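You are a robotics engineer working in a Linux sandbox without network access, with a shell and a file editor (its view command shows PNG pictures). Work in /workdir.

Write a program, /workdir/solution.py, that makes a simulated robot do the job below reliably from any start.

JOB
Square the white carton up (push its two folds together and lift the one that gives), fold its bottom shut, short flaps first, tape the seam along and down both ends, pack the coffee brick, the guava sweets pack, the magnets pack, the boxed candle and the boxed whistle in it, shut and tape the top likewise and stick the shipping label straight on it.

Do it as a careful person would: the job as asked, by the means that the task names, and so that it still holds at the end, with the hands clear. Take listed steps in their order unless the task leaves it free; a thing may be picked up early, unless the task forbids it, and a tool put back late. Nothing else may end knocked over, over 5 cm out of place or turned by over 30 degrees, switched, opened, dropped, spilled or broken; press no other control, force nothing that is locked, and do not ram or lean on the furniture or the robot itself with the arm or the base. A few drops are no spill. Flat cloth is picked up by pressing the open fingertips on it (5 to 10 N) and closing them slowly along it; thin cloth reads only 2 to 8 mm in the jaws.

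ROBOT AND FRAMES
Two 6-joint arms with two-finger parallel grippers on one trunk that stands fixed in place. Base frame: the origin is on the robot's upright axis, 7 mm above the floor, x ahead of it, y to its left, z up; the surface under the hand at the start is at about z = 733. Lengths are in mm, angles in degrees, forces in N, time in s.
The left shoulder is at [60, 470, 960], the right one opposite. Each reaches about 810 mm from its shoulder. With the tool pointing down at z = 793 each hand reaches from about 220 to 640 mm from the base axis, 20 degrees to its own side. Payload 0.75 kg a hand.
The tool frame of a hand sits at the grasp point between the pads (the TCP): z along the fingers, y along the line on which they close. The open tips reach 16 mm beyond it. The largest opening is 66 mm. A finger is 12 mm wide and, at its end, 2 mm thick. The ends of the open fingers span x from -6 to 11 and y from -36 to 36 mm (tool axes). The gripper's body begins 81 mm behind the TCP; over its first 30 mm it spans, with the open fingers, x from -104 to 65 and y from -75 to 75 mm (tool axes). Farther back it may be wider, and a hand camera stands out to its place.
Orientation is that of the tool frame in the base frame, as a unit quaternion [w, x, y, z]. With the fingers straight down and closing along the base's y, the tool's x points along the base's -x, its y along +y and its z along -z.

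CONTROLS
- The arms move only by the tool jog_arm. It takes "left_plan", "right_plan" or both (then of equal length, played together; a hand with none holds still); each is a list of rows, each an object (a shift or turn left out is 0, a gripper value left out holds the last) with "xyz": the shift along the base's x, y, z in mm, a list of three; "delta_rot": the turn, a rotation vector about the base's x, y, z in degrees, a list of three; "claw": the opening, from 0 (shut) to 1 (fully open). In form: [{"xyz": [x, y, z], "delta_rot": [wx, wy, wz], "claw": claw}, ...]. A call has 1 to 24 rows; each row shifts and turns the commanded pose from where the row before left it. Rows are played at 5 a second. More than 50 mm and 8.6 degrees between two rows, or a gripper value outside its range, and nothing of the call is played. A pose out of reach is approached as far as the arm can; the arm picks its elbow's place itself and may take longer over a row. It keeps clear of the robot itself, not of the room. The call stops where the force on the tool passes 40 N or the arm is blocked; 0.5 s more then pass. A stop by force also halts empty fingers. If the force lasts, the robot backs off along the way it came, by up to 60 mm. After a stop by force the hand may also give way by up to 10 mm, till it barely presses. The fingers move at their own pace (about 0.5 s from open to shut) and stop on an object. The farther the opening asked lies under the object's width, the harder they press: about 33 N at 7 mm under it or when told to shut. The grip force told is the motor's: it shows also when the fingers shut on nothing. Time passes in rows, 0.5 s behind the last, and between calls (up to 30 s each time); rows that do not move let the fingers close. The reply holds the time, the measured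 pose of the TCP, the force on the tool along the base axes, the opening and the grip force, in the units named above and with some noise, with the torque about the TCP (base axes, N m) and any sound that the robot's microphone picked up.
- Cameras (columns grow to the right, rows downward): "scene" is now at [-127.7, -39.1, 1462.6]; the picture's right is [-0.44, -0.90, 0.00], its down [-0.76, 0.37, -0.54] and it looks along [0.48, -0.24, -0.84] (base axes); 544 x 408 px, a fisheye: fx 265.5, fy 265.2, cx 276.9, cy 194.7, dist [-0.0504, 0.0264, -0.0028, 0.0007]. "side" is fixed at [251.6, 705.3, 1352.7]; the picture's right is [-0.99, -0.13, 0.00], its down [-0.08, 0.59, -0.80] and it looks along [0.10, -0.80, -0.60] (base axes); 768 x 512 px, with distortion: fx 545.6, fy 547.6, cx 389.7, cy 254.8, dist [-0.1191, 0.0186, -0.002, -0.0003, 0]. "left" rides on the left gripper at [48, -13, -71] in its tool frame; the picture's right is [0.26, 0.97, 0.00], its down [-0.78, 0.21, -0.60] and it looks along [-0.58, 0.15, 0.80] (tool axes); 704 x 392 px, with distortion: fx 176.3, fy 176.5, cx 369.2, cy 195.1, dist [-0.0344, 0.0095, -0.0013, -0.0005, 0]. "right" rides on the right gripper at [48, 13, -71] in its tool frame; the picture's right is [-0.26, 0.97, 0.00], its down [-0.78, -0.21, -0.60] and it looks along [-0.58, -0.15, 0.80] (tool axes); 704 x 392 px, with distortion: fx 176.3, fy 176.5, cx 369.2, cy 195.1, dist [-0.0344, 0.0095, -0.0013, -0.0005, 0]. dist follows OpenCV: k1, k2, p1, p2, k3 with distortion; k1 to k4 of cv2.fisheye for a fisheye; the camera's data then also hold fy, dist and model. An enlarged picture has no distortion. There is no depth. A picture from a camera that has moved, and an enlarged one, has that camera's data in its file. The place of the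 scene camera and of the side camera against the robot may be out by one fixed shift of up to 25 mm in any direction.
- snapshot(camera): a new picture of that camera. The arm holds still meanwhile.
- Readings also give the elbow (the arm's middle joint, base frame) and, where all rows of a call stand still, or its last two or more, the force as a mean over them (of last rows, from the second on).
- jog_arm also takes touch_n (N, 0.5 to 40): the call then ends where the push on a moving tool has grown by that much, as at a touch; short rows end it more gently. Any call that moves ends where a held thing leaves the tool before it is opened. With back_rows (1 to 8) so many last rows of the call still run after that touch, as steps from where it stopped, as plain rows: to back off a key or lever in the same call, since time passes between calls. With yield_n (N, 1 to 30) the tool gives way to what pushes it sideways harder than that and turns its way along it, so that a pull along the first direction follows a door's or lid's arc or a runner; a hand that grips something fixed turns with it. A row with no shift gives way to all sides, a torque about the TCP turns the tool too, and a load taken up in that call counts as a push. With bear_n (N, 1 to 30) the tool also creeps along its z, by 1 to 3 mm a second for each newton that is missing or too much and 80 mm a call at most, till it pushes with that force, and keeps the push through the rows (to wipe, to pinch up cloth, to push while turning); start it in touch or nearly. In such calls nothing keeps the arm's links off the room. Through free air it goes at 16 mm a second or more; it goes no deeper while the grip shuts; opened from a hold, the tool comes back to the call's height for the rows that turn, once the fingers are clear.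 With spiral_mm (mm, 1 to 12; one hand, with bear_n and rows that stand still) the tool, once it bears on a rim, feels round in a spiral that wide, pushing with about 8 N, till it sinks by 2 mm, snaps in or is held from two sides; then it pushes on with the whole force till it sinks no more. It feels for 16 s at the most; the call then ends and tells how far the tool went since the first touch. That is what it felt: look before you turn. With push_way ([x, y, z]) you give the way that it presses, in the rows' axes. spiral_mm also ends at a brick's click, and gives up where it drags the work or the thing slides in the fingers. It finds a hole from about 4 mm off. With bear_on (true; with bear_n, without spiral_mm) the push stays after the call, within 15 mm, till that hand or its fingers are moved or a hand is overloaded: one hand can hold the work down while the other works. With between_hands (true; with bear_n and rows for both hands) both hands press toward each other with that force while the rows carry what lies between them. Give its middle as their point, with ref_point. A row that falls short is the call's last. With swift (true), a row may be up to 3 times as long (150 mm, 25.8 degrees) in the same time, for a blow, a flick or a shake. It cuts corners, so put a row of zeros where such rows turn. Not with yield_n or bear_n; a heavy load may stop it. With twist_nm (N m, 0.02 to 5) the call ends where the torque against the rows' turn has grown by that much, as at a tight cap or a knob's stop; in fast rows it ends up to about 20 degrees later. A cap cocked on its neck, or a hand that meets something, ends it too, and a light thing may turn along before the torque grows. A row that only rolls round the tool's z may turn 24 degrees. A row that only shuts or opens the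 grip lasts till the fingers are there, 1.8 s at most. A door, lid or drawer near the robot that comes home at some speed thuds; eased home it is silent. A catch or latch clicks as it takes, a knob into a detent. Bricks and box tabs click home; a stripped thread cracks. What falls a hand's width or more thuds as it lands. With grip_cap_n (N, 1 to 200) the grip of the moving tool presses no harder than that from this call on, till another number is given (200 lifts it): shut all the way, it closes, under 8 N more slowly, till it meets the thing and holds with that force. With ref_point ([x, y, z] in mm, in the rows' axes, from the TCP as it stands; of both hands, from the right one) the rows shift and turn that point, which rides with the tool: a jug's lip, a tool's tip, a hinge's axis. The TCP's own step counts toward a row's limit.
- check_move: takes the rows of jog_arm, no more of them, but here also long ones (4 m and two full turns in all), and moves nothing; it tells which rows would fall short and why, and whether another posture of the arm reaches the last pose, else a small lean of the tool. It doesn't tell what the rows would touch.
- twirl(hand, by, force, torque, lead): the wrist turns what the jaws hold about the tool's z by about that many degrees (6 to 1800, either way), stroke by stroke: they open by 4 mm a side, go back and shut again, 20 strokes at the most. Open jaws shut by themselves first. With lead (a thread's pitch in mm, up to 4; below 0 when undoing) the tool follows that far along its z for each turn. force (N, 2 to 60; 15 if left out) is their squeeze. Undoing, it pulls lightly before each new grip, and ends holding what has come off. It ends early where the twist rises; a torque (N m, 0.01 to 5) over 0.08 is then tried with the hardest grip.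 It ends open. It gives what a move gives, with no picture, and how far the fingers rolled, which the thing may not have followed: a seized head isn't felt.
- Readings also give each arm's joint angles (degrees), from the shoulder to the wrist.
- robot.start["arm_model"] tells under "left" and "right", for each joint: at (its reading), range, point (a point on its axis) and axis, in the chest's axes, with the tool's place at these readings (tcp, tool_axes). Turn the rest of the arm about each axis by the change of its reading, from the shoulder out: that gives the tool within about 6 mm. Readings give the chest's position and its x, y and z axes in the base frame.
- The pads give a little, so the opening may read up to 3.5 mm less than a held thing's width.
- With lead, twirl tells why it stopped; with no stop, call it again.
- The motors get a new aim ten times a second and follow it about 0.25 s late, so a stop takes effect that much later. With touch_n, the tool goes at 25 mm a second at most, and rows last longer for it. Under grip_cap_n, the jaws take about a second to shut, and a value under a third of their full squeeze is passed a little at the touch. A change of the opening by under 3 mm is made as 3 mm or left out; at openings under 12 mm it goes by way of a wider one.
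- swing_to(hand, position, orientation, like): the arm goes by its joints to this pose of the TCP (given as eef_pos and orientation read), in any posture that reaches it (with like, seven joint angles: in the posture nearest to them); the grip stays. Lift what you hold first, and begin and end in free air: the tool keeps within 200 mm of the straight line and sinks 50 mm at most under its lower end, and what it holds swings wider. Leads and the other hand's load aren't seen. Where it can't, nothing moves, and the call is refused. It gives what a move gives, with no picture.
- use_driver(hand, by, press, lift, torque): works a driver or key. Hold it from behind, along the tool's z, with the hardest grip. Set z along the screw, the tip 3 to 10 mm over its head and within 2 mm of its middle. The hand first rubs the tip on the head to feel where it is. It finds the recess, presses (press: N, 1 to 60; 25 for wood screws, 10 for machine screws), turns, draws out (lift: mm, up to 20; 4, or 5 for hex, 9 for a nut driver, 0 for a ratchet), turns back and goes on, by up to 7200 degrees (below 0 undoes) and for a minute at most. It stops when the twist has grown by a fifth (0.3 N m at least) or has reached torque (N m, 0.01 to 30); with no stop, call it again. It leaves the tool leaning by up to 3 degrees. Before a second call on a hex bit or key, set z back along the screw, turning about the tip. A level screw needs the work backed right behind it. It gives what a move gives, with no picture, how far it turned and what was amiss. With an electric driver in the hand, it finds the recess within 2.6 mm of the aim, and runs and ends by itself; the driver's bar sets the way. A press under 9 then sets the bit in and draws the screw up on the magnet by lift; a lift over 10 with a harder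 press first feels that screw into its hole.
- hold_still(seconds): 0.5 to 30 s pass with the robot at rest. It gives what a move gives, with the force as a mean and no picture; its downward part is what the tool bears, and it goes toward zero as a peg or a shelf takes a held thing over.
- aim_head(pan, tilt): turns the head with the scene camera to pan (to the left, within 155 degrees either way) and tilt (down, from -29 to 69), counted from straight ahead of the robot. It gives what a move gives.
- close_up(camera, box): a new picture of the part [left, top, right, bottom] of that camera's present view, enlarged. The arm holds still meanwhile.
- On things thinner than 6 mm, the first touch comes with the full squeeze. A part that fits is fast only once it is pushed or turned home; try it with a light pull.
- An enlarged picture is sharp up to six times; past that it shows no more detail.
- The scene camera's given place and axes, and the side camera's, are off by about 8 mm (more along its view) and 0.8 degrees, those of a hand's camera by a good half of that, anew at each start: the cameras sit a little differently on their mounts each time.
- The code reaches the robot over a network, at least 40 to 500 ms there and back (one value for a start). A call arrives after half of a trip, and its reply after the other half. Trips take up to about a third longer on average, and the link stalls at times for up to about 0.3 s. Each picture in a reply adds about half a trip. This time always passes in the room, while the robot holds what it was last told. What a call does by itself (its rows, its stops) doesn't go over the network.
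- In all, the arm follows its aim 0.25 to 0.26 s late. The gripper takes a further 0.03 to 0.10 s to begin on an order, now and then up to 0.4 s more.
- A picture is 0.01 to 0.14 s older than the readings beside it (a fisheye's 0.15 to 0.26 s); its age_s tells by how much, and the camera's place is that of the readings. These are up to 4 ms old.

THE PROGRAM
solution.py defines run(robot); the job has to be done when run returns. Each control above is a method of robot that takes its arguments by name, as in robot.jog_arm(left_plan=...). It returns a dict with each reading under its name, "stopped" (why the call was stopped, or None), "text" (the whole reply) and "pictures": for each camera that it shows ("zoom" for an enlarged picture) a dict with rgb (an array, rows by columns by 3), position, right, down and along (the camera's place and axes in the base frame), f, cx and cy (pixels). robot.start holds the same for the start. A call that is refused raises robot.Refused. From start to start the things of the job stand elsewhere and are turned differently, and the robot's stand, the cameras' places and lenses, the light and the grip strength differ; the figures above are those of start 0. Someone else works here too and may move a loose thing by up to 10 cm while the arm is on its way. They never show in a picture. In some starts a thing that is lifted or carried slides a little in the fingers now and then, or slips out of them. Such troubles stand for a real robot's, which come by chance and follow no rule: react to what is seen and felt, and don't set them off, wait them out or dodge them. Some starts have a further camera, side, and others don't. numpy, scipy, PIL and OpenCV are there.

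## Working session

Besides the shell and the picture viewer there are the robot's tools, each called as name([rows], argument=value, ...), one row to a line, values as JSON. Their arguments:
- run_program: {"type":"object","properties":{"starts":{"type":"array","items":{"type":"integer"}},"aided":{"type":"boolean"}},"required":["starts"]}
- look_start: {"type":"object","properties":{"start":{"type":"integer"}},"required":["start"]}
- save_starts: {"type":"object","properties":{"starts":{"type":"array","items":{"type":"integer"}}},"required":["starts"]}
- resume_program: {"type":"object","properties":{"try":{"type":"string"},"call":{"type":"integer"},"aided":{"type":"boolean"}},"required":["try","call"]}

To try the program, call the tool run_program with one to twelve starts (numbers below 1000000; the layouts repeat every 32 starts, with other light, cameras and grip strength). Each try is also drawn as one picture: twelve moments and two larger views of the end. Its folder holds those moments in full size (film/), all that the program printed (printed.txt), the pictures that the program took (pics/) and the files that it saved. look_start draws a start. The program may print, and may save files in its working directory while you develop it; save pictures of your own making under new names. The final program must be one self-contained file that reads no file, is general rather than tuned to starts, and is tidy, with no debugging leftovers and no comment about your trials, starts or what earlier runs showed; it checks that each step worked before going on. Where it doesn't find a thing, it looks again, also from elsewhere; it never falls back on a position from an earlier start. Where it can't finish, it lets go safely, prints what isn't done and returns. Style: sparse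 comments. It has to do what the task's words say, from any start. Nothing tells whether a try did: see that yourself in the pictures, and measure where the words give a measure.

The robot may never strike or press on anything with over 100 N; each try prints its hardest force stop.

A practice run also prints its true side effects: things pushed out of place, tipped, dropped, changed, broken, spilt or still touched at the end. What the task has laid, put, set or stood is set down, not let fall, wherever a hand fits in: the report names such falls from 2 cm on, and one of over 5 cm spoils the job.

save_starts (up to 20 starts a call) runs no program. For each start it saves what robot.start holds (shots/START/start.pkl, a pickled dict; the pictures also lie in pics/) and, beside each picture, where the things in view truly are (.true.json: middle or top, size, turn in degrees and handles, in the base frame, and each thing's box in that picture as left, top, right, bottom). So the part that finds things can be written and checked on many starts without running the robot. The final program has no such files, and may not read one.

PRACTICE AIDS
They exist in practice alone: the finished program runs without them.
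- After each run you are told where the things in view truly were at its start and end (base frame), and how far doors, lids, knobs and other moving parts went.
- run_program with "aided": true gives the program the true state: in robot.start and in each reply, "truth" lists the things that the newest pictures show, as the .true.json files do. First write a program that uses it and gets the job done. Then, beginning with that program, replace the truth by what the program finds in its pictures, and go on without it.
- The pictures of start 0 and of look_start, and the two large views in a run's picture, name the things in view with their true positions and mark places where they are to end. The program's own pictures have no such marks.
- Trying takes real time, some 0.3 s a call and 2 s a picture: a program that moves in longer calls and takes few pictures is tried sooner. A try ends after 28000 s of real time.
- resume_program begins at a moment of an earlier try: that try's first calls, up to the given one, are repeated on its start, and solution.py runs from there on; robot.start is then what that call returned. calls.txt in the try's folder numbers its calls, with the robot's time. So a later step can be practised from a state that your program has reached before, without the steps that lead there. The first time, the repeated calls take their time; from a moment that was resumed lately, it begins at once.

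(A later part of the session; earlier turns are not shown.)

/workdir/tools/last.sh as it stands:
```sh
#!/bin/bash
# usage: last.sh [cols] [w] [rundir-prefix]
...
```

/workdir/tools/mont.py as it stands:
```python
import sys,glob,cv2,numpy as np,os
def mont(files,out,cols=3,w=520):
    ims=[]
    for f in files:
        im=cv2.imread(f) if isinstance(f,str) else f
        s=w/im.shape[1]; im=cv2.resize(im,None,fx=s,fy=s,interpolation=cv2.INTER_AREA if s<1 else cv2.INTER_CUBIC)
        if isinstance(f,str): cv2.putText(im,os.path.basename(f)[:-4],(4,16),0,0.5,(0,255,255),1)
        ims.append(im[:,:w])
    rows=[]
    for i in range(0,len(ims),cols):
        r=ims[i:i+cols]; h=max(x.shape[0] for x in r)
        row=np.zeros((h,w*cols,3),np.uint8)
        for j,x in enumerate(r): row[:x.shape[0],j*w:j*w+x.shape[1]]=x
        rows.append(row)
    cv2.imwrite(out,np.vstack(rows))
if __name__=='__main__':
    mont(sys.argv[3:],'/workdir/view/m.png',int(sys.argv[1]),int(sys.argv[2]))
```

resume_program(try="017_start1", call=50, aided=true)

```text
start 1: the program ran to its end; ended at 129 s after 22 calls; force stops 0; side effects: order carton right is still touched; order carton back is still touched; picture: runs/020_start1/film.png
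truly, at the start (base frame, mm): white carton middle [433.0, -7.0, 745.0], turned -100.0 degrees; coffee brick middle [365.0, 309.0, 761.0], turned -56.0 degrees; white carton inside top [389.0, 1.0, 831.0], turned -100.0 degrees; guava sweets pack middle [524.0, 325.0, 758.0], turned 149.0 degrees; magnets pack middle [521.0, 165.0, 755.0], turned 177.0 degrees; boxed candle middle [633.0, 269.0, 762.0], turned 73.0 degrees; boxed whistle middle [641.0, 83.0, 760.0], turned -138.0 degrees; shipping label middle [708.0, -240.0, 818.0], turned -105.0 degrees; white carton back bottom flap middle [311.0, -158.0, 754.0], turned to 0.0 degrees (shut 90.0, open 0.0); white carton left bottom flap middle [350.0, 43.0, 752.0], turned to 0.0 degrees (shut 90.0, open 0.0); white carton right bottom flap middle [309.0, -193.0, 748.0], turned to -0.0 degrees (shut 90.0, open 0.0); white carton left wall middle [438.0, 28.0, 752.0], turned to 2.0 degrees (shut 90.0, open 0.0); white carton front bottom flap middle [340.0, 9.0, 745.0], turned to 0.0 degrees (shut 90.0, open 0.0); white carton back wall middle [404.0, -174.0, 754.0], turned to 178.0 degrees (shut 90.0, open 0.0); white carton right wall middle [398.0, -209.0, 748.0], turned to 2.0 degrees (shut 90.0, open 0.0); white carton left top flap middle [527.0, 13.0, 752.0], turned to 0.0 degrees (shut 90.0, open 0.0)
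truly, at the end (base frame, mm): white carton middle [454.0, -7.0, 745.0], turned -111.0 degrees; coffee brick middle [365.0, 309.0, 761.0], turned -56.0 degrees; guava sweets pack middle [524.0, 325.0, 758.0], turned 149.0 degrees; magnets pack middle [519.0, 182.0, 755.0], turned 173.0 degrees; boxed candle middle [633.0, 269.0, 762.0], turned 73.0 degrees; boxed whistle middle [652.0, 80.0, 760.0], turned -127.0 degrees; shipping label middle [708.0, -240.0, 818.0], turned -105.0 degrees; white carton left bottom flap middle [412.0, 118.0, 833.0], turned to 33.2 degrees (shut 90.0, open 0.0); white carton right wall middle [413.0, -117.0, 832.0], turned to 93.0 degrees (shut 90.0, open 0.0); white carton right top flap middle [497.0, -149.0, 831.0], turned to -0.0 degrees (shut 90.0, open 0.0); white carton back wall middle [457.0, 1.0, 918.0], turned to 87.0 degrees (shut 90.0, open 0.0); white carton right bottom flap middle [328.0, -86.0, 831.0], turned to 0.0 degrees (shut 90.0, open 0.0); white carton left wall middle [498.0, 111.0, 831.0], turned to 93.0 degrees (shut 90.0, open 0.0); white carton back bottom flap middle [369.0, 34.0, 919.0], turned to -1.3 degrees (shut 90.0, open 0.0); white carton back top flap middle [545.0, -32.0, 918.0], turned to 0.0 degrees (shut 90.0, open 0.0); white carton front bottom flap middle [366.0, 26.0, 745.0], turned to 0.1 degrees (shut 90.0, open 0.0)
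truly, parts that move: white carton back bottom flap turns from 90 (shut) to 0 (open) degrees: 0 at the start, -1.9 to 0 on the way, -1.3 at the end; white carton left bottom flap turns from 90 (shut) to 0 (open) degrees: 0 at the start, 0 to 68.2 on the way, 33.2 at the end; white carton right bottom flap turns from 90 (shut) to 0 (open) degrees: -0 at the start, -0 to -0 on the way, 0 at the end; white carton left wall turns from 90 (shut) to 0 (open) degrees: 2 at the start, 2 to 93 on the way, 93 at the end; white carton front bottom flap turns from 90 (shut) to 0 (open) degrees: 0 at the start, 0 to 0.1 on the way, 0.1 at the end; white carton back wall turns from 90 (shut) to 0 (open) degrees: 178 at the start, 87 to 178 on the way, 87 at the end; white carton right wall turns from 90 (shut) to 0 (open) degrees: 2 at the start, 2 to 93 on the way, 93 at the end; white carton left top flap turns from 90 (shut) to 0 (open) degrees: 0 at the start, 0 to 0 on the way, 0 at the end
<run_path>.Failed: the left arm does not reach
```

```bash
cd /workdir && tools/last.sh 3 600
```

```text
/workdir/runs/020_start1
54 t101 free W28/152.0 B[0 -0? 0 0?] T[0 -0 0 0?] at [436.0, 2.0, 745.0] y-100.0 t0 [ 1.7 -1.3  3. ] [ 0.  -0.4  0.5] [-5.4  4.1  1.7] [ 4.9  1.  -4.5]
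56 t106 straddle W28/152.0 B[0 0 0? 0] T[0 -0 0? 0] at [436.0, 2.0, 745.0] y-100.0 t0 [ 1.9 -1.4  2.9] [-0.6  0.6  0.8] [-6.3  3.5  2.6] [-2.9 -1.1  3.7]
56 t106 [  3.9  36.8 129.4 100.1  73.4 -75.9]
57 t110 square W92/87.8 B[0 0 0? 0] T[0 -0 0? 0] at [436.0, -2.0, 745.0] y-101.0 t0 [ 1.5 -1.6  6.7] [ 0.8 -1.2  0.1] [-1.9  1.9  9.6] [-5.4 -4.7  1.5]
58 t111 press W93/87.1 B[0 0 0? 0] T[0 -0 0? 0] at [437.0, -2.0, 745.0] y-101.0 t0 [ 1.6 -1.7  6.6] [ 1.2  0.4 -1. ] [-0.3  0.5  9.3] [-2.6 -3.5 12.7]
60 t113 left off W93/87.0 B[0 0 0? 0] T[0 -0 0? 0] at [437.0, -2.0, 745.0] y-101.0 t0 [-2.6  1.9 -3.6] [ 1.   0.5 -0.9] [ 6.1 -2.7 -3.3] [-2.5 -3.4 11.7]
61 t114 CHECKPOINT hold real 23
62 t117 [  17.3   34.6  118.1   86.3   69.9 -151. ]
64 t119 fold 45 W93/87.0 B[47 0 0 -0] T[0? -0 0? 0] at [437.0, -2.0, 745.0] y-101.0 t0 [-2.6  1.1 -2.9] [ 1.   0.5 -0.9] [ 0.8  1.7 -5.4] [-2.5 -3.  12.3]
67 t121 back W93/87.0 B[21 0 0 -0] T[0? -0 0? 0] at [437.0, -2.0, 745.0] y-101.0 t0 [ 0.1 -0.6  0.7] [ 1.   0.5 -0.9] [-3.7  0.7  2.8] [-1.9 -2.6 11.5]
69 t125 fold 90 W93/87.1 B[68 0 0 -2] T[0? -0 0? 0] at [453.0, -7.0, 745.0] y-110.0 t0 [-2.4 -0.5 -2.8] [ 2.9 -0.9 -0.9] [-6.4  6.   2.6] [-0.7 -4.3 11.6]
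72 t129 back W93/87.0 B[33 0 0 -1] T[0? -0 0? 0] at [454.0, -7.0, 745.0] y-111.0 t0 [ 0.4 -1.4  1. ] [ 2.8 -0.8 -0.9] [-5.2  0.6  2.6] [-1.  -2.1 11.5]
72 t129 
 line 690, in main|b.play(stroke(L,[fl(t) for t in np.linspace(0,a,a//6)]),learn=False); b.snapshot('scene'); rep('fold %d'%a); s|
 line 269, in stroke|return Stroke(arm, arm.track(poses), width, push)|
 line 257, in __init__|raise Failed(f"the {arm.name} arm does not reach")|<run_path>.Failed: the left arm does not reach
72 t129 END real 45
```

View /workdir/view/m.png

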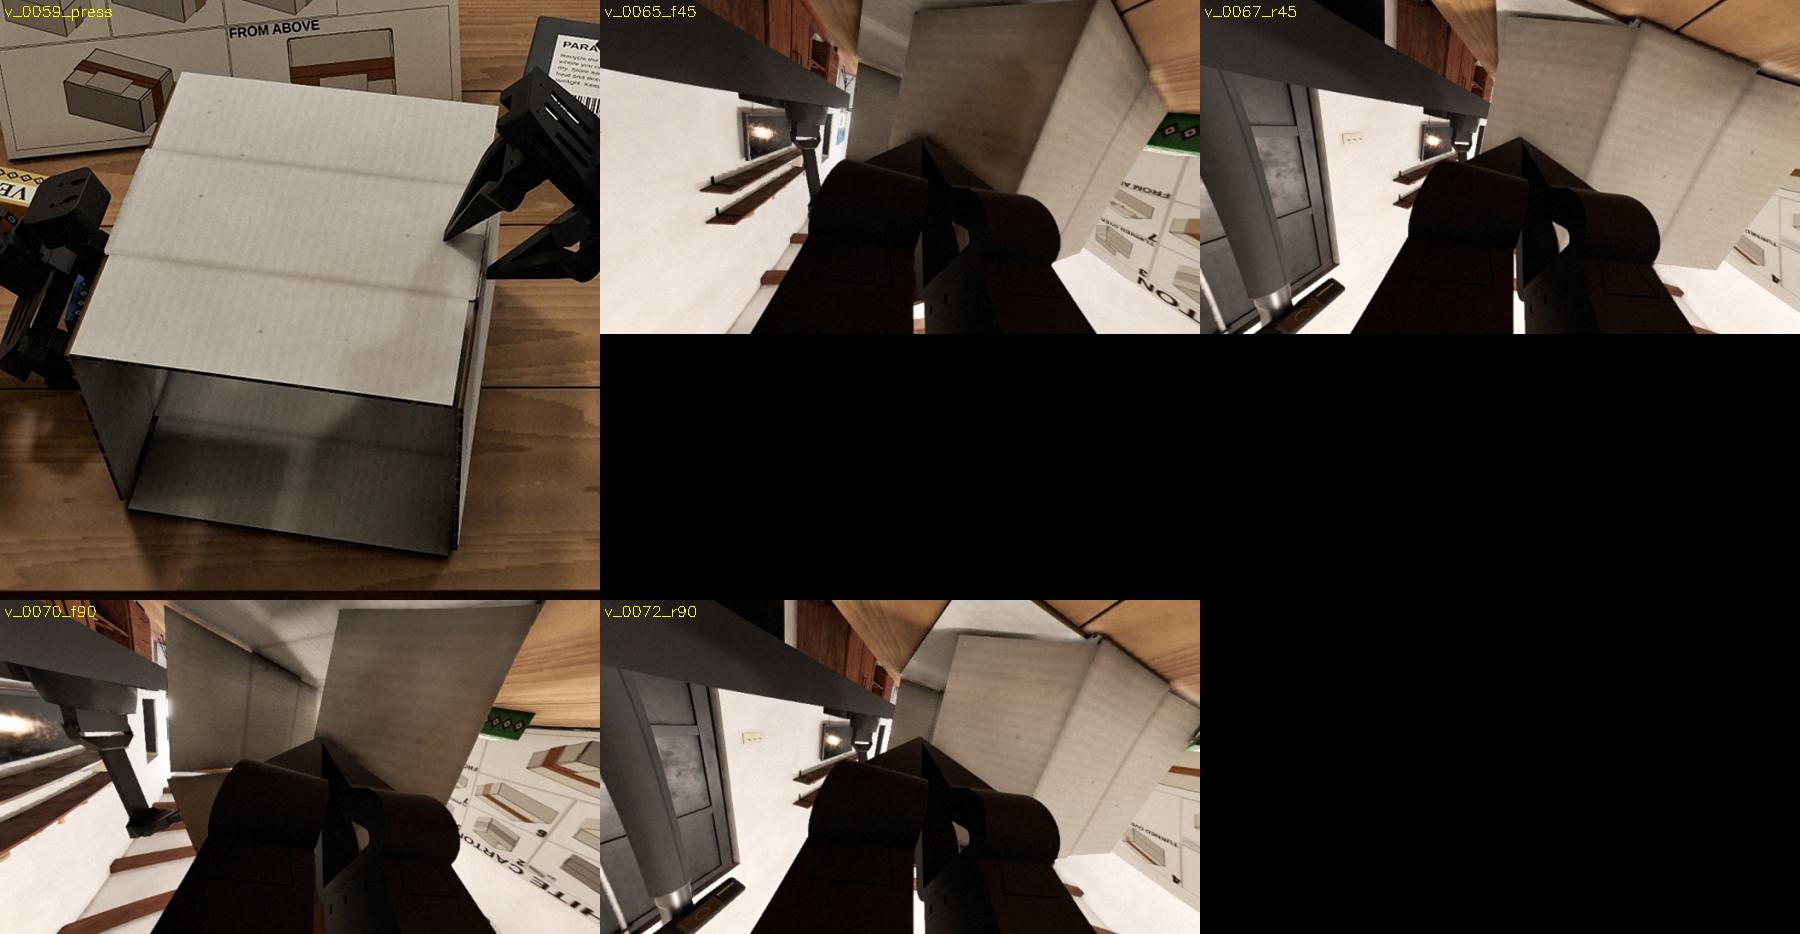

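```bash
cd /workdir && ls . src exp tools && cat src/a_geometry.py src/b_arm.py
```

```text
.:
exp
pics
runs
shots
solution.py
src
start0
tools
view

exp:
e1.py
e10.py
e2.py
e3.py
e4.py
e5.py
e6.py
e7.py
e8.py
e9.py
harness.py
lib0.py

src:
a_geometry.py
b_arm.py
c_camera.py
d_calib.py

tools:
an1.py
an2.py
an3.py
an4.py
an5.py
an6.py
an7.py
build.py
last.sh
load.py
mont.py
t.py
t2.py
truth.py
"""Square up, tape, pack, close and label a carton with two soft arms. Units: mm, degrees, N."""
import itertools

import cv2
import numpy as np
from scipy.ndimage import map_coordinates
from scipy.optimize import least_squares
from scipy.spatial.transform import Rotation

# ---------------------------------------------------------------- geometry

X, Y, Z = np.eye(3)
DOWN = np.diag([-1.0, 1.0, -1.0])
norm = np.linalg.norm


class Failed(Exception):
    pass


def vec(*values):
    return np.array(values, float)


def unit(v):
    return np.asarray(v, float) / norm(v)


def sin(a):
    return np.sin(np.radians(a))


def cos(a):
    return np.cos(np.radians(a))


def atan2(y, x):
    return np.degrees(np.arctan2(y, x))


def acos(c):
    return np.degrees(np.arccos(np.clip(c, -1, 1)))


def wrap(a, period=360):
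    return (a + period / 2) % period - period / 2


def rx(a):
    c, s = cos(a), sin(a)
    return np.array([[1, 0, 0], [0, c, -s], [0, s, c]])


def ry(a):
    c, s = cos(a), sin(a)
    return np.array([[c, 0, s], [0, 1, 0], [-s, 0, c]])


def rz(a):
    c, s = cos(a), sin(a)
    return np.array([[c, -s, 0], [s, c, 0], [0, 0, 1]])


def rot(w):
    return cv2.Rodrigues(np.radians(np.asarray(w, float)))[0]


def rotvec(R):
    return Rotation.from_matrix(R).as_rotvec(degrees=True)


def pose(p=(0, 0, 0), R=None):
    T = np.eye(4)
    T[:3, 3] = p
    if R is not None:
        T[:3, :3] = R
    return T


def inv(T):
    return pose(-T[:3, :3].T @ T[:3, 3], T[:3, :3].T)


def apply(T, points):
    return np.asarray(points, float) @ T[:3, :3].T + T[:3, 3]


def shifted(T, d):
    return pose(T[:3, 3] + d, T[:3, :3])


def nudged(T, x):
    return pose(T[:3, 3] + x[:3], rot(x[3:6]) @ T[:3, :3])


def offset(A, B):
    """The shift and turn that nudge pose A to pose B."""
    return np.r_[B[:3, 3] - A[:3, 3], rotvec(B[:3, :3] @ A[:3, :3].T)]


def axes(z, y):
    z = unit(z)
    x = unit(np.cross(y, z))
    return np.stack([x, np.cross(z, x), z], 1)


def heading(v):
    return atan2(v[1], v[0])


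def between(A, B, step=25.0, turn=5.0):
    d = offset(A, B)
    n = int(max(norm(d[:3]) / step, norm(d[3:]) / turn)) + 1
    return [nudged(A, d * (i + 1) / n) for i in range(n)]


def through(poses, step=25.0, turn=5.0):
    return [T for A, B in zip(poses, poses[1:]) for T in between(A, B, step, turn)]


def box_corners(size):
    return np.array(list(itertools.product((-0.5, 0.5), repeat=3))) * size
# ---------------------------------------------------------------- arms

ELBOW = vec(59.55, 0, 300)
UPPER_ARM, FOREARM, HAND = norm(ELBOW), 300.0, 199.7
REACH = 594.0
JOINT_MIN = vec(-170, -100, 8, -171, -101, -171)
JOINT_MAX = vec(170, 67, 174, 171, 122, 171)
DEAD_BAND = vec(0.16, 0.97, 0.42, 0.12, 0.2, 0.15)
STIFFNESS = vec(2.5, 4.5, 4.0, 1.2, 1.5, 0.4)  # N m per degree
TIP = 16.0
OPENING = 66.0


class Arm:
    """Kinematics of one arm. Poses and joints are true ones; the motors read them `error` short."""

    def __init__(self, name, reply):
        self.name = name
        self.side = 1 if name == "left" else -1
        self.shoulder = vec(60, 470 * self.side, 960)
        self.error = np.zeros(6)
        self.mount = np.zeros(6)
        self.lean = np.zeros(6)
        self.load = None
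        self.read(reply)
        self.command = self.forward(self.q + self.sag(self.q))
        self.aim = self.q

    def read(self, reply):
        w, x, y, z = reply[self.name + "_orientation"]
        self.read_pose = pose(reply[self.name + "_eef_pos"], Rotation.from_quat([x, y, z, w]).as_matrix())
        q = np.delete(reply[self.name + "_joint angles"], 2)
        J = self.jacobian(q)[:3]
        miss = self.read_pose[:3, 3] - self.forward(q)[:3, 3]
        self.read_q = q + J.T @ np.linalg.solve(J @ J.T + np.eye(3), miss)
        self.width = reply[self.name + "_gripper_width"]
        self.force = np.array(reply[self.name + "_force"])

    @property
    def q(self):
        return self.read_q + self.error

    @property
    def pose(self):
        return self.forward(self.q)

    @property
    def target(self):
        return self.forward(self.aim)

    def chain(self, q):
        s = -self.side
        waist = rz(s * q[0])
        elbow = self.shoulder + waist @ ry(q[1]) @ ELBOW
        forearm = waist @ ry(q[1] + q[2]) @ rz(s * q[3])
        wrist = elbow + FOREARM * forearm[:, 2]
        R = forearm @ ry(q[4]) @ rz(s * q[5])
        return waist, elbow, forearm, wrist, pose(wrist + HAND * R[:, 2], R)

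    def forward(self, q):
        return self.chain(q)[4]

    def jacobian(self, q):
        """Shift (mm) and turn (degrees) of the tool for one degree of each joint."""
        waist, elbow, forearm, wrist, T = self.chain(q)
        s = -self.side
        about = np.array([s * Z, waist[:, 1], waist[:, 1], s * forearm[:, 2], forearm[:, 1], s * T[:3, 2]])
        levers = T[:3, 3] - np.array([self.shoulder, self.shoulder, elbow, wrist, wrist, wrist])
        return np.c_[np.radians(np.cross(about, levers)), about].T

    def postures(self, T):
        s = -self.side
        w = T[:3, 3] - HAND * T[:3, 2] - self.shoulder
        d = norm(w)
        if d > REACH:
            return []
        slope = atan2(np.hypot(w[0], w[1]), w[2])
        lift = acos((UPPER_ARM**2 + d * d - FOREARM**2) / (2 * UPPER_ARM * d))
        drop = acos((FOREARM**2 + d * d - UPPER_ARM**2) / (2 * FOREARM * d))
        shoulder = slope - lift - atan2(ELBOW[0], ELBOW[2])
        M = (rz(heading(w)) @ ry(slope + drop)).T @ T[:3, :3]
        found = [vec(s * heading(w), shoulder, slope + drop - shoulder, s * atan2(k * M[1, 2], k * M[0, 2]),
                     k * acos(M[2, 2]), s * atan2(k * M[2, 1], -k * M[2, 0])) for k in (1, -1)]
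        return [q for q in found if np.all(q - self.error > JOINT_MIN) and np.all(q - self.error < JOINT_MAX)]

    def track(self, poses, q=None):
        """Joints along a path of poses, or None where the arm cannot follow it."""
        q = self.aim if q is None else q
        path = []
        for T in poses:
            near = [p for p in self.postures(T) if np.abs(p - q).max() < 40]
            if not near:
                return None
            q = near[0]
            path.append(q)
        return path

    def sag(self, q):
        """How far the joints have to be sent on to bear the arm's own weight."""
        waist, elbow, _, wrist, T = self.chain(q)
        out = np.diff([self.shoulder, elbow, wrist, T[:3, 3]], axis=0) @ waist[:, 0] / 300
        lift = self.jacobian(q)[2]
        return vec(0, out @ [-0.9, -0.8, -0.15], out @ [0, -0.35, -0.2], 0.125 * lift[3], 0.065 * lift[4],
                   -0.25 * self.side * T[2, 1])

    def give(self, q, force, point=(0, 0, 0)):
        """How far the joints yield to a force that acts at a point of the tool."""
        lever = self.forward(q)[:3, :3] @ point
        J = self.jacobian(q)
        return (np.degrees(J[:3]).T @ force + J[3:].T @ np.cross(lever, force)) / 1000 / STIFFNESS

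    def order(self, q, push):
        """The pose to command so that the joints come to q in spite of friction, load and push."""
        self.lean = np.clip(self.lean + (q - self.aim) / 0.1, -1, 1)
        self.aim = q
        wanted = q - self.error + self.sag(q) + DEAD_BAND * self.lean
        if self.load is not None:
            wanted = wanted + self.give(q, self.load[0] * Z, self.load[1])
        if push is not None:
            wanted = wanted + self.give(q, push[:3], push[3:])
        return self.forward(wanted)

    def learn(self, gain=0.7):
        """A miss in free air tells that the robot's commanded pose is not quite where it is taken to be."""
        self.command = nudged(self.command, gain * offset(self.target, self.pose))


class Stroke:
    """Joints for each row of a move, with the opening (mm) and the push (force, tool point) to go with them."""

    def __init__(self, arm, joints, width=None, push=None):
        if joints is None:
            raise Failed(f"the {arm.name} arm does not reach")
        self.arm, self.joints = arm, list(joints)
        self.widths = None if width is None else np.broadcast_to(width, len(self.joints))
        self.pushes = None if push is None else np.broadcast_to(push, (len(self.joints), 6))

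    def order(self, i):
        i = min(i, len(self.joints) - 1)
        T = self.arm.order(self.joints[i], None if self.pushes is None else self.pushes[i])
        return T, None if self.widths is None else self.widths[i]


def stroke(arm, poses, width=None, push=None):
    return Stroke(arm, arm.track(poses), width, push)


def pushing(force, point=(0, 0, TIP)):
    return np.r_[force, point]


class Body:
    """The robot with its two arms and its cameras."""

    def __init__(self, robot):
        self.robot = robot
        self.left, self.right = self.arms = Arm("left", robot.start), Arm("right", robot.start)
        self.head_error = np.zeros(6)
        self.views = {name: Picture(data) for name, data in robot.start["pictures"].items()}
        self.on_tool = {arm.name: inv(arm.read_pose) @ self.views[arm.name].pose for arm in self.arms}

    def call(self, control, **arguments):
        reply = getattr(self.robot, control)(**arguments)
        if "left_eef_pos" in reply:
            for arm in self.arms:
                arm.read(reply)
        return reply

    def play(self, *strokes, learn=True, **options):
        """Plays strokes together. Returns why the robot stopped early, or None."""
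        orders = []
        last = [s.arm.command for s in strokes]
        for i in range(max(len(s.joints) for s in strokes)):
            goals = [s.order(i) for s in strokes]
            steps = [offset(A, B) for A, (B, _) in zip(last, goals)]
            n = int(max(max(norm(d[:3]) / 48, norm(d[3:]) / 8.4) for d in steps)) + 1
            orders += [[(nudged(A, d * (k + 1) / n), w) for A, d, (_, w) in zip(last, steps, goals)] for k in range(n)]
            last = [B for B, _ in goals]
        orders.append(orders[-1])
        for first in range(0, len(orders), 24):
            plans = {s.arm.name + "_plan": [self.row(s.arm, *both[k]) for both in orders[first:first + 24]]
                     for k, s in enumerate(strokes)}
            stopped = self.call("jog_arm", **plans, **options)["stopped"]
            if stopped:
                for s in strokes:
                    s.arm.command, s.arm.aim = s.arm.read_pose, s.arm.q
                return stopped
        for s in strokes:
            if learn and s.pushes is None:
                s.arm.learn()
        return None

    @staticmethod
    def row(arm, T, width):
        d = offset(arm.command, T)
        arm.command = T
        row = {"xyz": d[:3].tolist(), "delta_rot": d[3:].tolist()}
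        if width is not None:
            row["claw"] = float(np.clip(width / OPENING, 0, 1))
        return row

    def settle(self, *arms, within=1.5, tries=4):
        for _ in range(tries):
            off = [a for a in arms if norm(offset(a.pose, a.target) * [1, 1, 1, 2, 2, 2]) > within]
            if not off:
                break
            self.play(*[Stroke(a, [a.aim]) for a in off])

    def line(self, arm, *poses, step=25.0, turn=5.0, width=None, push=None, **options):
        return self.play(stroke(arm, through([arm.target, *poses], step, turn), width, push), **options)

    def grip(self, arm, width, **options):
        rows = [{"claw": float(np.clip(width / OPENING, 0, 1))}] * 3
        self.call("jog_arm", **{arm.name + "_plan": rows}, **options)

    def placed(self, camera, picture):
        """Puts a picture's camera where it truly is."""
        if camera == "scene":
            picture.pose = nudged(picture.read_pose, self.head_error)
        else:
            arm = getattr(self, camera)
            picture.read_q = arm.read_q
            picture.pose = arm.pose @ nudged(self.on_tool[camera], arm.mount)
        return picture

    def snapshot(self, camera):
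        self.views[camera] = Picture(self.call("snapshot", camera=camera)["pictures"][camera])
        return self.placed(camera, self.views[camera].copy())

    def close_up(self, camera, points):
        """An enlarged picture that holds these points."""
        view = self.placed(camera, self.views[camera].copy())
        size = vec(*view.rgb.shape[1::-1])
        uv = np.clip(view.project(points), 0, size)
        half = np.maximum(np.ptp(uv, axis=0) / 2, size / 12)
        middle = np.clip((uv.min(0) + uv.max(0)) / 2, half, size - half)
        box = [int(v) for v in np.r_[middle - half, middle + half]]
        return self.placed(camera, Picture(self.call("close_up", camera=camera, box=box)["pictures"]["zoom"]))
```

```bash
cd /workdir && cat src/c_camera.py exp/harness.py tools/build.py tools/last.sh tools/load.py && cat exp/e9.py exp/e10.py
```

```text
# ---------------------------------------------------------------- pictures


class Picture:
    def __init__(self, data):
        self.data = data
        self.rgb = np.ascontiguousarray(data["rgb"], np.uint8)
        self.focal = vec(data["f"], data.get("fy", data["f"]))
        self.centre = vec(data["cx"], data["cy"])
        self.dist = data.get("dist")
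        R = np.stack([data["right"], data["down"], data["along"]], 1)
        self.pose = self.read_pose = pose(data["position"], rot(rotvec(R)))
        self.read_q = None

    def copy(self):
        return Picture(self.data)

    @property
    def eye(self):
        return self.pose[:3, 3]

    def project(self, points, T=None):
        c = apply(inv(self.pose if T is None else T), points)
        depth = np.maximum(c[..., 2], 1e-3)
        x, y, k = c[..., 0] / depth, c[..., 1] / depth, self.dist
        r2 = x * x + y * y
        if k is not None and self.data.get("model") == "fisheye":
            r = np.sqrt(r2) + 1e-12
            t = np.arctan(r)
            scale = t * np.polyval([k[3], k[2], k[1], k[0], 1], t * t) / r
            x, y = x * scale, y * scale
        elif k is not None:
            r2 = np.minimum(r2, 9)
            scale = np.polyval([k[4], k[1], k[0], 1], r2)
            skew = 2 * (k[2] * np.clip(y, -3, 3) + k[3] * np.clip(x, -3, 3))
            x, y = x * (scale + skew) + k[3] * r2, y * (scale + skew) + k[2] * r2
        return np.stack([x, y], -1) * self.focal + self.centre

    def on_level(self, uv, z, T=None):
        """Where the rays through pixels of an enlarged picture meet a level plane."""
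        T = self.pose if T is None else T
        xy = (np.asarray(uv, float) - self.centre) / self.focal
        rays = np.concatenate([xy, np.ones_like(xy[..., :1])], -1) @ T[:3, :3].T
        return T[:3, 3] + rays * ((z - T[2, 3]) / rays[..., 2:])

    def sample(self, points, image=None):
        uv = np.clip(self.project(points), -1e4, 1e4).astype(np.float32)
        return cv2.remap(self.rgb if image is None else image, uv[..., 0], uv[..., 1], cv2.INTER_CUBIC)


class Plan:
    """A grid on a level plane, for views from straight above."""

    def __init__(self, z, low=(100, -720), high=(860, 620), cell=1.5):
        self.z, self.low, self.cell = z, vec(*low), cell
        rows, columns = np.indices(np.int32((vec(*high) - low) / cell))
        self.points = self.point(rows, columns)

    def point(self, row, column):
        return np.stack([self.low[0] + row * self.cell, self.low[1] + column * self.cell, 0.0 * row + self.z], -1)


def blur(image, sigma):
    return cv2.GaussianBlur(image, (0, 0), sigma)


def hsv(rgb):
    return np.moveaxis(cv2.cvtColor(rgb, cv2.COLOR_RGB2HSV).astype(float), -1, 0)


# ================= development harness
import pickle, io, base64, zlib, time, traceback, json
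np.set_printoptions(precision=1,suppress=True,linewidth=220)
_LOG=[]; _PICS=[]; _TRACE=[]
def _fmt(a):
    if isinstance(a,(float,np.floating)): return '%.2f'%a
    return str(a)
def log(*a): _LOG.append('%d t%.0f '%(SPY.n,SPY.t)+' '.join(map(_fmt,a)))
class Spy:
    def __init__(s,robot,n=0):
        s._r=robot; s.start=robot.start; s.Refused=robot.Refused; s.n=n; s.T={}; s.fresh=set(); s.t=robot.start.get('time_s',0); s.note(robot.start)
    def note(s,r):
        if r.get('truth'): s.fresh={t['name'].replace('white carton ','') for t in r['truth']}
        for t in r.get('truth') or []: s.T[t['name'].replace('white carton ','')]=t
    def __getattr__(s,k):
        if k.startswith('__'): raise AttributeError(k)
        def f(**kw):
            r=getattr(s._r,k)(**kw); s.n+=1; s.note(r); s.t=r.get('time_s',s.t); s.last=r
            _TRACE.append((s.n,k,{a:b for a,b in r.items() if a not in('pictures','text')},kw))
            if k not in('snapshot','close_up'):
                x=[l for l in r['text'].split('\n') if not l.startswith(('left_','right_','chest','head','time','left joints','right joints','stops so far'))]
                if x: log('TEXT',x)
            return r
        return f
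class _P(pickle.Pickler):
    def persistent_id(s,o):
        if isinstance(o,Spy): return '@spy'
        if isinstance(o,type) and globals().get(o.__name__) is o and o.__module__==__name__: return o.__name__
class _U(pickle.Unpickler):
    def persistent_load(s,n): return SPY if n=='@spy' else globals()[n]
def dumps(o):
    f=io.BytesIO(); _P(f).dump(o); return zlib.compress(f.getvalue(),3)
def loads(b): return _U(io.BytesIO(zlib.decompress(b))).load()
def checkpoint(name,state):
    SPY.hold_still(seconds=.5); slim(state[0])
    open('ck_%s_%d.pkl'%(name,SPY.n),'wb').write(dumps((state,SPY.T))); log('CHECKPOINT',name,'real %.0f'%(time.time()-_T0))
def keep(name,*o): open('kp_%04d_%s.pkl'%(SPY.n,name),'wb').write(dumps((o,{k:SPY.T[k] for k in SPY.fresh})))
def shot(b,name,cam='side',at=None,size=300):
    if cam=='side':
        if at is None: rgb=SPY.snapshot(camera='side')['pictures']['side']['rgb']
        else:
            v=b.views['side']; uv=np.clip(v.project(box_corners([size*.6]*3)+at),0,[768,512])
            rgb=SPY.close_up(camera='side',box=[int(x) for x in np.r_[uv.min(0),uv.max(0)]])['pictures']['zoom']['rgb']
    else: rgb=(b.snapshot(cam) if at is None else b.close_up(cam,box_corners([size*.6]*3)+at)).rgb
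    cv2.imwrite('v_%04d_%s.jpg'%(SPY.n,name),np.array(rgb,np.uint8)[...,::-1])
def angles():
    n=['right wall']+[a+' '+b+' flap' for b in('bottom','top') for a in('left','right','front','back')]
    v=['%.0f'%SPY.T[k]['now']+('' if k in SPY.fresh else '?') if k in SPY.T else '-' for k in n]
    c=SPY.T.get('white carton',{})
    return 'W%s/%s B[%s] T[%s] at %s y%s t%s%s'%(v[0],SPY.T.get('back wall',{}).get('now'),' '.join(v[1:5]),' '.join(v[5:]),c.get('centre'),c.get('yaw'),c.get('tilt'),'' if 'white carton' in SPY.fresh else '?')
def run(robot):
    global SPY,_T0
    _T0=time.time(); SPY=Spy(robot,RESUME[1] if RESUME else 0); state=None
    if RESUME:
        state,T=loads(base64.b64decode(RESUME[0])); SPY.T={**T,**SPY.T}
    try: main(SPY,state)
    except Exception:
        log('|'.join(l.strip()[:110] for l in traceback.format_exc().split('\n')[3:] if l.strip()[:1] not in '~^').replace('File "solution.py",','\n')); print(traceback.format_exc().strip().split('\n')[-1])
    log('END real %.0f'%(time.time()-_T0))
    open('log.txt','w').write('\n'.join(_LOG)+'\n'); pickle.dump(_TRACE,open('trace.pkl','wb'))
def goto(b,*pairs,width=None):
    S=[]
    for a,T in pairs:
        P=a.postures(T)
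        if not P: raise Failed(f'{a.name} no posture {T}')
        q=min(P,key=lambda q:np.abs(q-a.aim).sum()+1000*(q[4]*a.aim[4]<0)); S.append(Stroke(a,joint_line(a.aim,q),width))
    return b.play(*S)
def err(a): return offset(a.target,a.pose)
def slim(b):
    for v in b.views.values(): v.rgb=np.zeros_like(v.rgb); v.data=dict(v.data,rgb=v.rgb)
def begin(robot):
    b=Body(robot); table,scenes=calibrate(b); keep('scenes',scenes,table); b.snapshot('scene'); slim(b); checkpoint('cal',(b,table)); return b,table
def gun(R,tag=''):
    g=SPY.T['red tape gun']; h=g.get('handles',[g['centre']])[0]
    log(tag,'gun' if 'red tape gun' in SPY.fresh else 'gun?',apply(inv(R.pose),g['centre']),apply(inv(R.pose),h),'w',R.width,'err',err(R),'F',R.force,*[(k,SPY.T[k]) for k in SPY.fresh if 'tape' in k and 'gun' not in k])
def tipat(F,side,p,t,cam_up=False,roll=0,x=3):
    return F@pose(p,rx(-side*t)@rz(-side*90+180*cam_up)@DOWN@rz(roll))@pose([-x,0,-TIP])
def both(b,A,B,step=15,pushes=(None,None),**kw):
    L,R=b.arms; n=max(len(between(L.target,A,step)),len(between(R.target,B,step)))
    return b.play(*[stroke(a,[nudged(a.target,offset(a.target,T)*(i+1)/n) for i in range(n)],push=p) for a,T,p in((L,A,pushes[0]),(R,B,pushes[1]))],**kw)
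import sys,glob,base64,re
src='\n\n'.join(open(f).read() for f in sorted(glob.glob('/workdir/src/*.py')))
res='None'
if len(sys.argv)>2:
    f=sorted(glob.glob(f'/workdir/runs/{sys.argv[2]}*/ck_{sys.argv[3]}_*.pkl'))[0]; n=int(re.findall(r'_(\d+).pkl',f)[0])
    res='(%r,%d)'%(base64.b64encode(open(f,'rb').read()).decode(),n); print('resume',f.split('/')[3],n,len(res))
out=src+open('/workdir/exp/harness.py').read()+open(f'/workdir/exp/{sys.argv[1]}.py').read()+'\nRESUME='+res+'\n'
compile(out,'solution.py','exec'); open('/workdir/solution.py','w').write(out)
#!/bin/bash
# usage: last.sh [cols] [w] [rundir-prefix]
d=$(ls -d /workdir/runs/${3:-*} | tail -1); echo $d; cut -c1-260 $d/log.txt
rm -f /workdir/view/m.png; ls $d/v_*.jpg >/dev/null 2>&1 && python3 /workdir/tools/mont.py ${1:-4} ${2:-450} $d/v_*.jpg
import glob,pickle,sys,json,time
sys.path.insert(0,'/workdir/tools')
from truth import *
from mont import mont
for _f in sorted(glob.glob('/workdir/src/*.py')): exec(compile(open(_f).read(),_f,'exec'))
np.set_printoptions(precision=2,suppress=True,linewidth=200)
exec(open('/workdir/exp/harness.py').read()); SPY=None
np.set_printoptions(precision=2,suppress=True,linewidth=200)
def kept(pat): return [loads(open(f,'rb').read()) for f in sorted(glob.glob('/workdir/runs/'+pat))]
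def ortho(p,F,xr,yr,z,res=4,grid=10):
    xs=np.arange(xr[0],xr[1],1/res); ys=np.arange(yr[1],yr[0],-1/res)
    P=np.stack([*np.meshgrid(xs,ys),np.full((len(ys),len(xs)),z)],-1)
    im=p.sample(apply(F,P))[...,::-1].copy(); ov=im.copy()
    for x in range(xr[0],xr[1],grid):
        cv2.line(ov,(int((x-xr[0])*res),0),(int((x-xr[0])*res),9999),(255,255,0),1)
        if x%(2*grid)==0:
            for i in(im,ov): cv2.putText(i,str(x),(int((x-xr[0])*res),12),0,.4,(255,255,255))
    for y in range(yr[0],yr[1],grid):
        cv2.line(ov,(0,int((yr[1]-y)*res)),(9999,int((yr[1]-y)*res)),(255,255,0),1)
        if y%(2*grid)==0:
            for i in(im,ov): cv2.putText(i,str(y),(0,int((yr[1]-y)*res)),0,.4,(255,255,255))
    return cv2.addWeighted(im,.7,ov,.3,0)
def main(robot,st):
    b,table=st or begin(robot)
    L,R=b.arms
    b.snapshot('scene')
    c=SPY.T['white carton']; F=pose([*c['centre'][:2],table],rz(c['yaw']+90)); mid=apply(F,[0,0,80])
    def rep(t): log(t,angles().split(' B')[0],SPY.T['white carton']['centre'],err(L)[:3],err(R)[:3],L.force,R.force)
    lp=lambda y,z,t: tipat(F,1,[0,y,z],t,x=-1.5); rp=lambda y,z,t: tipat(F,-1,[0,y,z],t,x=-1.5)
    goto(b,(L,lp(130,70,15)),(R,rp(-305,70,25)),width=66)
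    both(b,lp(130,14,15),rp(-305,16,25),10); rep('down')
    both(b,lp(130,-1,15),rp(-305,0,25),4,learn=False); rep('touch')
    z=[apply(a.pose,TIP_CORNERS)[:,2].min() for a in b.arms]; log(z,table)
    F[2,3]=z[1]
    b.line(R,rp(-305,9,25),step=3); rep('up')
    def arc(a): return rp(-120-172*cos(a),3.5+172*sin(a),np.interp(a,[2,30,90],[25,35,55]))
    def push(a): return pushing(F[:3,:3]@unit([0,240+170*cos(a),-170*sin(a)])*6)
    def go(a0,a1,*more):
        A=np.linspace(a0,a1,6)[1:]; b.play(stroke(R,[arc(t) for t in A],push=[push(t) for t in A]),*more,learn=False); rep(a1)
    b.line(R,rp(-283,9,25),step=4,learn=False); rep('pushed')
    y=apply(inv(F)@L.pose,[-1.5,0,16])[1]; F=F@pose([0,y-122,0]); log(y,apply(inv(F)@R.pose,[-1.5,0,16]))
    a0=2
    for a in (8,14,22,35,50,65): go(a0,a); a0=a
    go(65,88,stroke(L,between(L.target,lp(124,8,45))))
    shot(b,'a90','side',mid,400)
    checkpoint('sq',(b,table,F))
    b.line(R,shifted(R.target,F[:3,:3]@vec(0,-25,10)),step=6); rep('off')
    b.line(R,shifted(R.target,F[:3,:3]@vec(0,-70,10)),step=10); b.snapshot('scene'); rep('released')
    SPY.hold_still(seconds=8); rep('later')
    shot(b,'rel','side',mid,400)
def main(robot,st):
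    b,table,F=st
    L,R=b.arms; mid=apply(F,[0,0,80])
    b.snapshot('scene')
    def rep(t): log(t,angles(),err(L)[:3],err(R)[:3],L.force,R.force)
    lp=lambda y,z,t: tipat(F,1,[0,y,z],t,x=-1.5); rp=lambda y,z,t: tipat(F,-1,[0,y,z],t,x=-1.5)
    b.play(stroke(R,[rp(-120-174*cos(t),3.5+174*sin(t),55) for t in np.linspace(88,30,12)]),learn=False)
    both(b,lp(135,20,25),shifted(R.target,F[:3,:3]@vec(0,-40,40))); b.line(L,lp(127,5,25)); rep('free')
    def v(a,back=0):
        s=25; d=s*cos(a/2)-4*sin(a/2)-back
        return tipat(F,-1,[0,-120-170*cos(a)+d*cos(a/2),4+170*sin(a)-d*sin(a/2)],90-a/2,roll=90)
    w=lambda a: 2*(25*sin(a/2)+4*cos(a/2))
    a=SPY.T['right wall']['now']
    goto(b,(R,v(a,45)),width=36); b.line(R,v(a),step=10); rep('straddle'); log(R.q)
    A=np.linspace(a,91,16)
    b.play(stroke(R,[v(t) for t in A],width=[max(36,w(t)) for t in A]),stroke(L,[lp(126,6,t) for t in np.linspace(25,50,16)]),learn=False); rep('square')
    b.play(stroke(R,[v(91)]*3,push=[pushing(F[:3,:3]@vec(0,2,-k)) for k in(4,8,12)])); rep('press')
    shot(b,'press','scene',mid,500)
    b.line(L,lp(145,30,50),lp(200,90,50)); rep('left off')
    checkpoint('hold',(b,table,F))
    c=SPY.T['white carton']; F=pose([*c['centre'][:2],F[2,3]],rz(c['yaw']+90))
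    def fl(a,off=0): # left bottom flap, hinge x=-50.5,y=120
        return F@pose([-50.5,120,89],rz(a))@pose([-55,4+off,0],rz(-a*.6))@pose(R=axes([0,-1,-.35],X))@pose([-3,0,-TIP])
    goto(b,(L,fl(0,25)),width=0); log(L.q)
    for a in (45,90,120):
        b.play(stroke(L,[fl(t) for t in np.linspace(0,a,a//6)]),learn=False); b.snapshot('scene'); rep('fold %d'%a); shot(b,'f%d'%a,'left')
        b.play(stroke(L,[fl(t,5) for t in np.linspace(a,0,a//6)]),learn=False); shot(b,'r%d'%a,'left'); rep('back')
```

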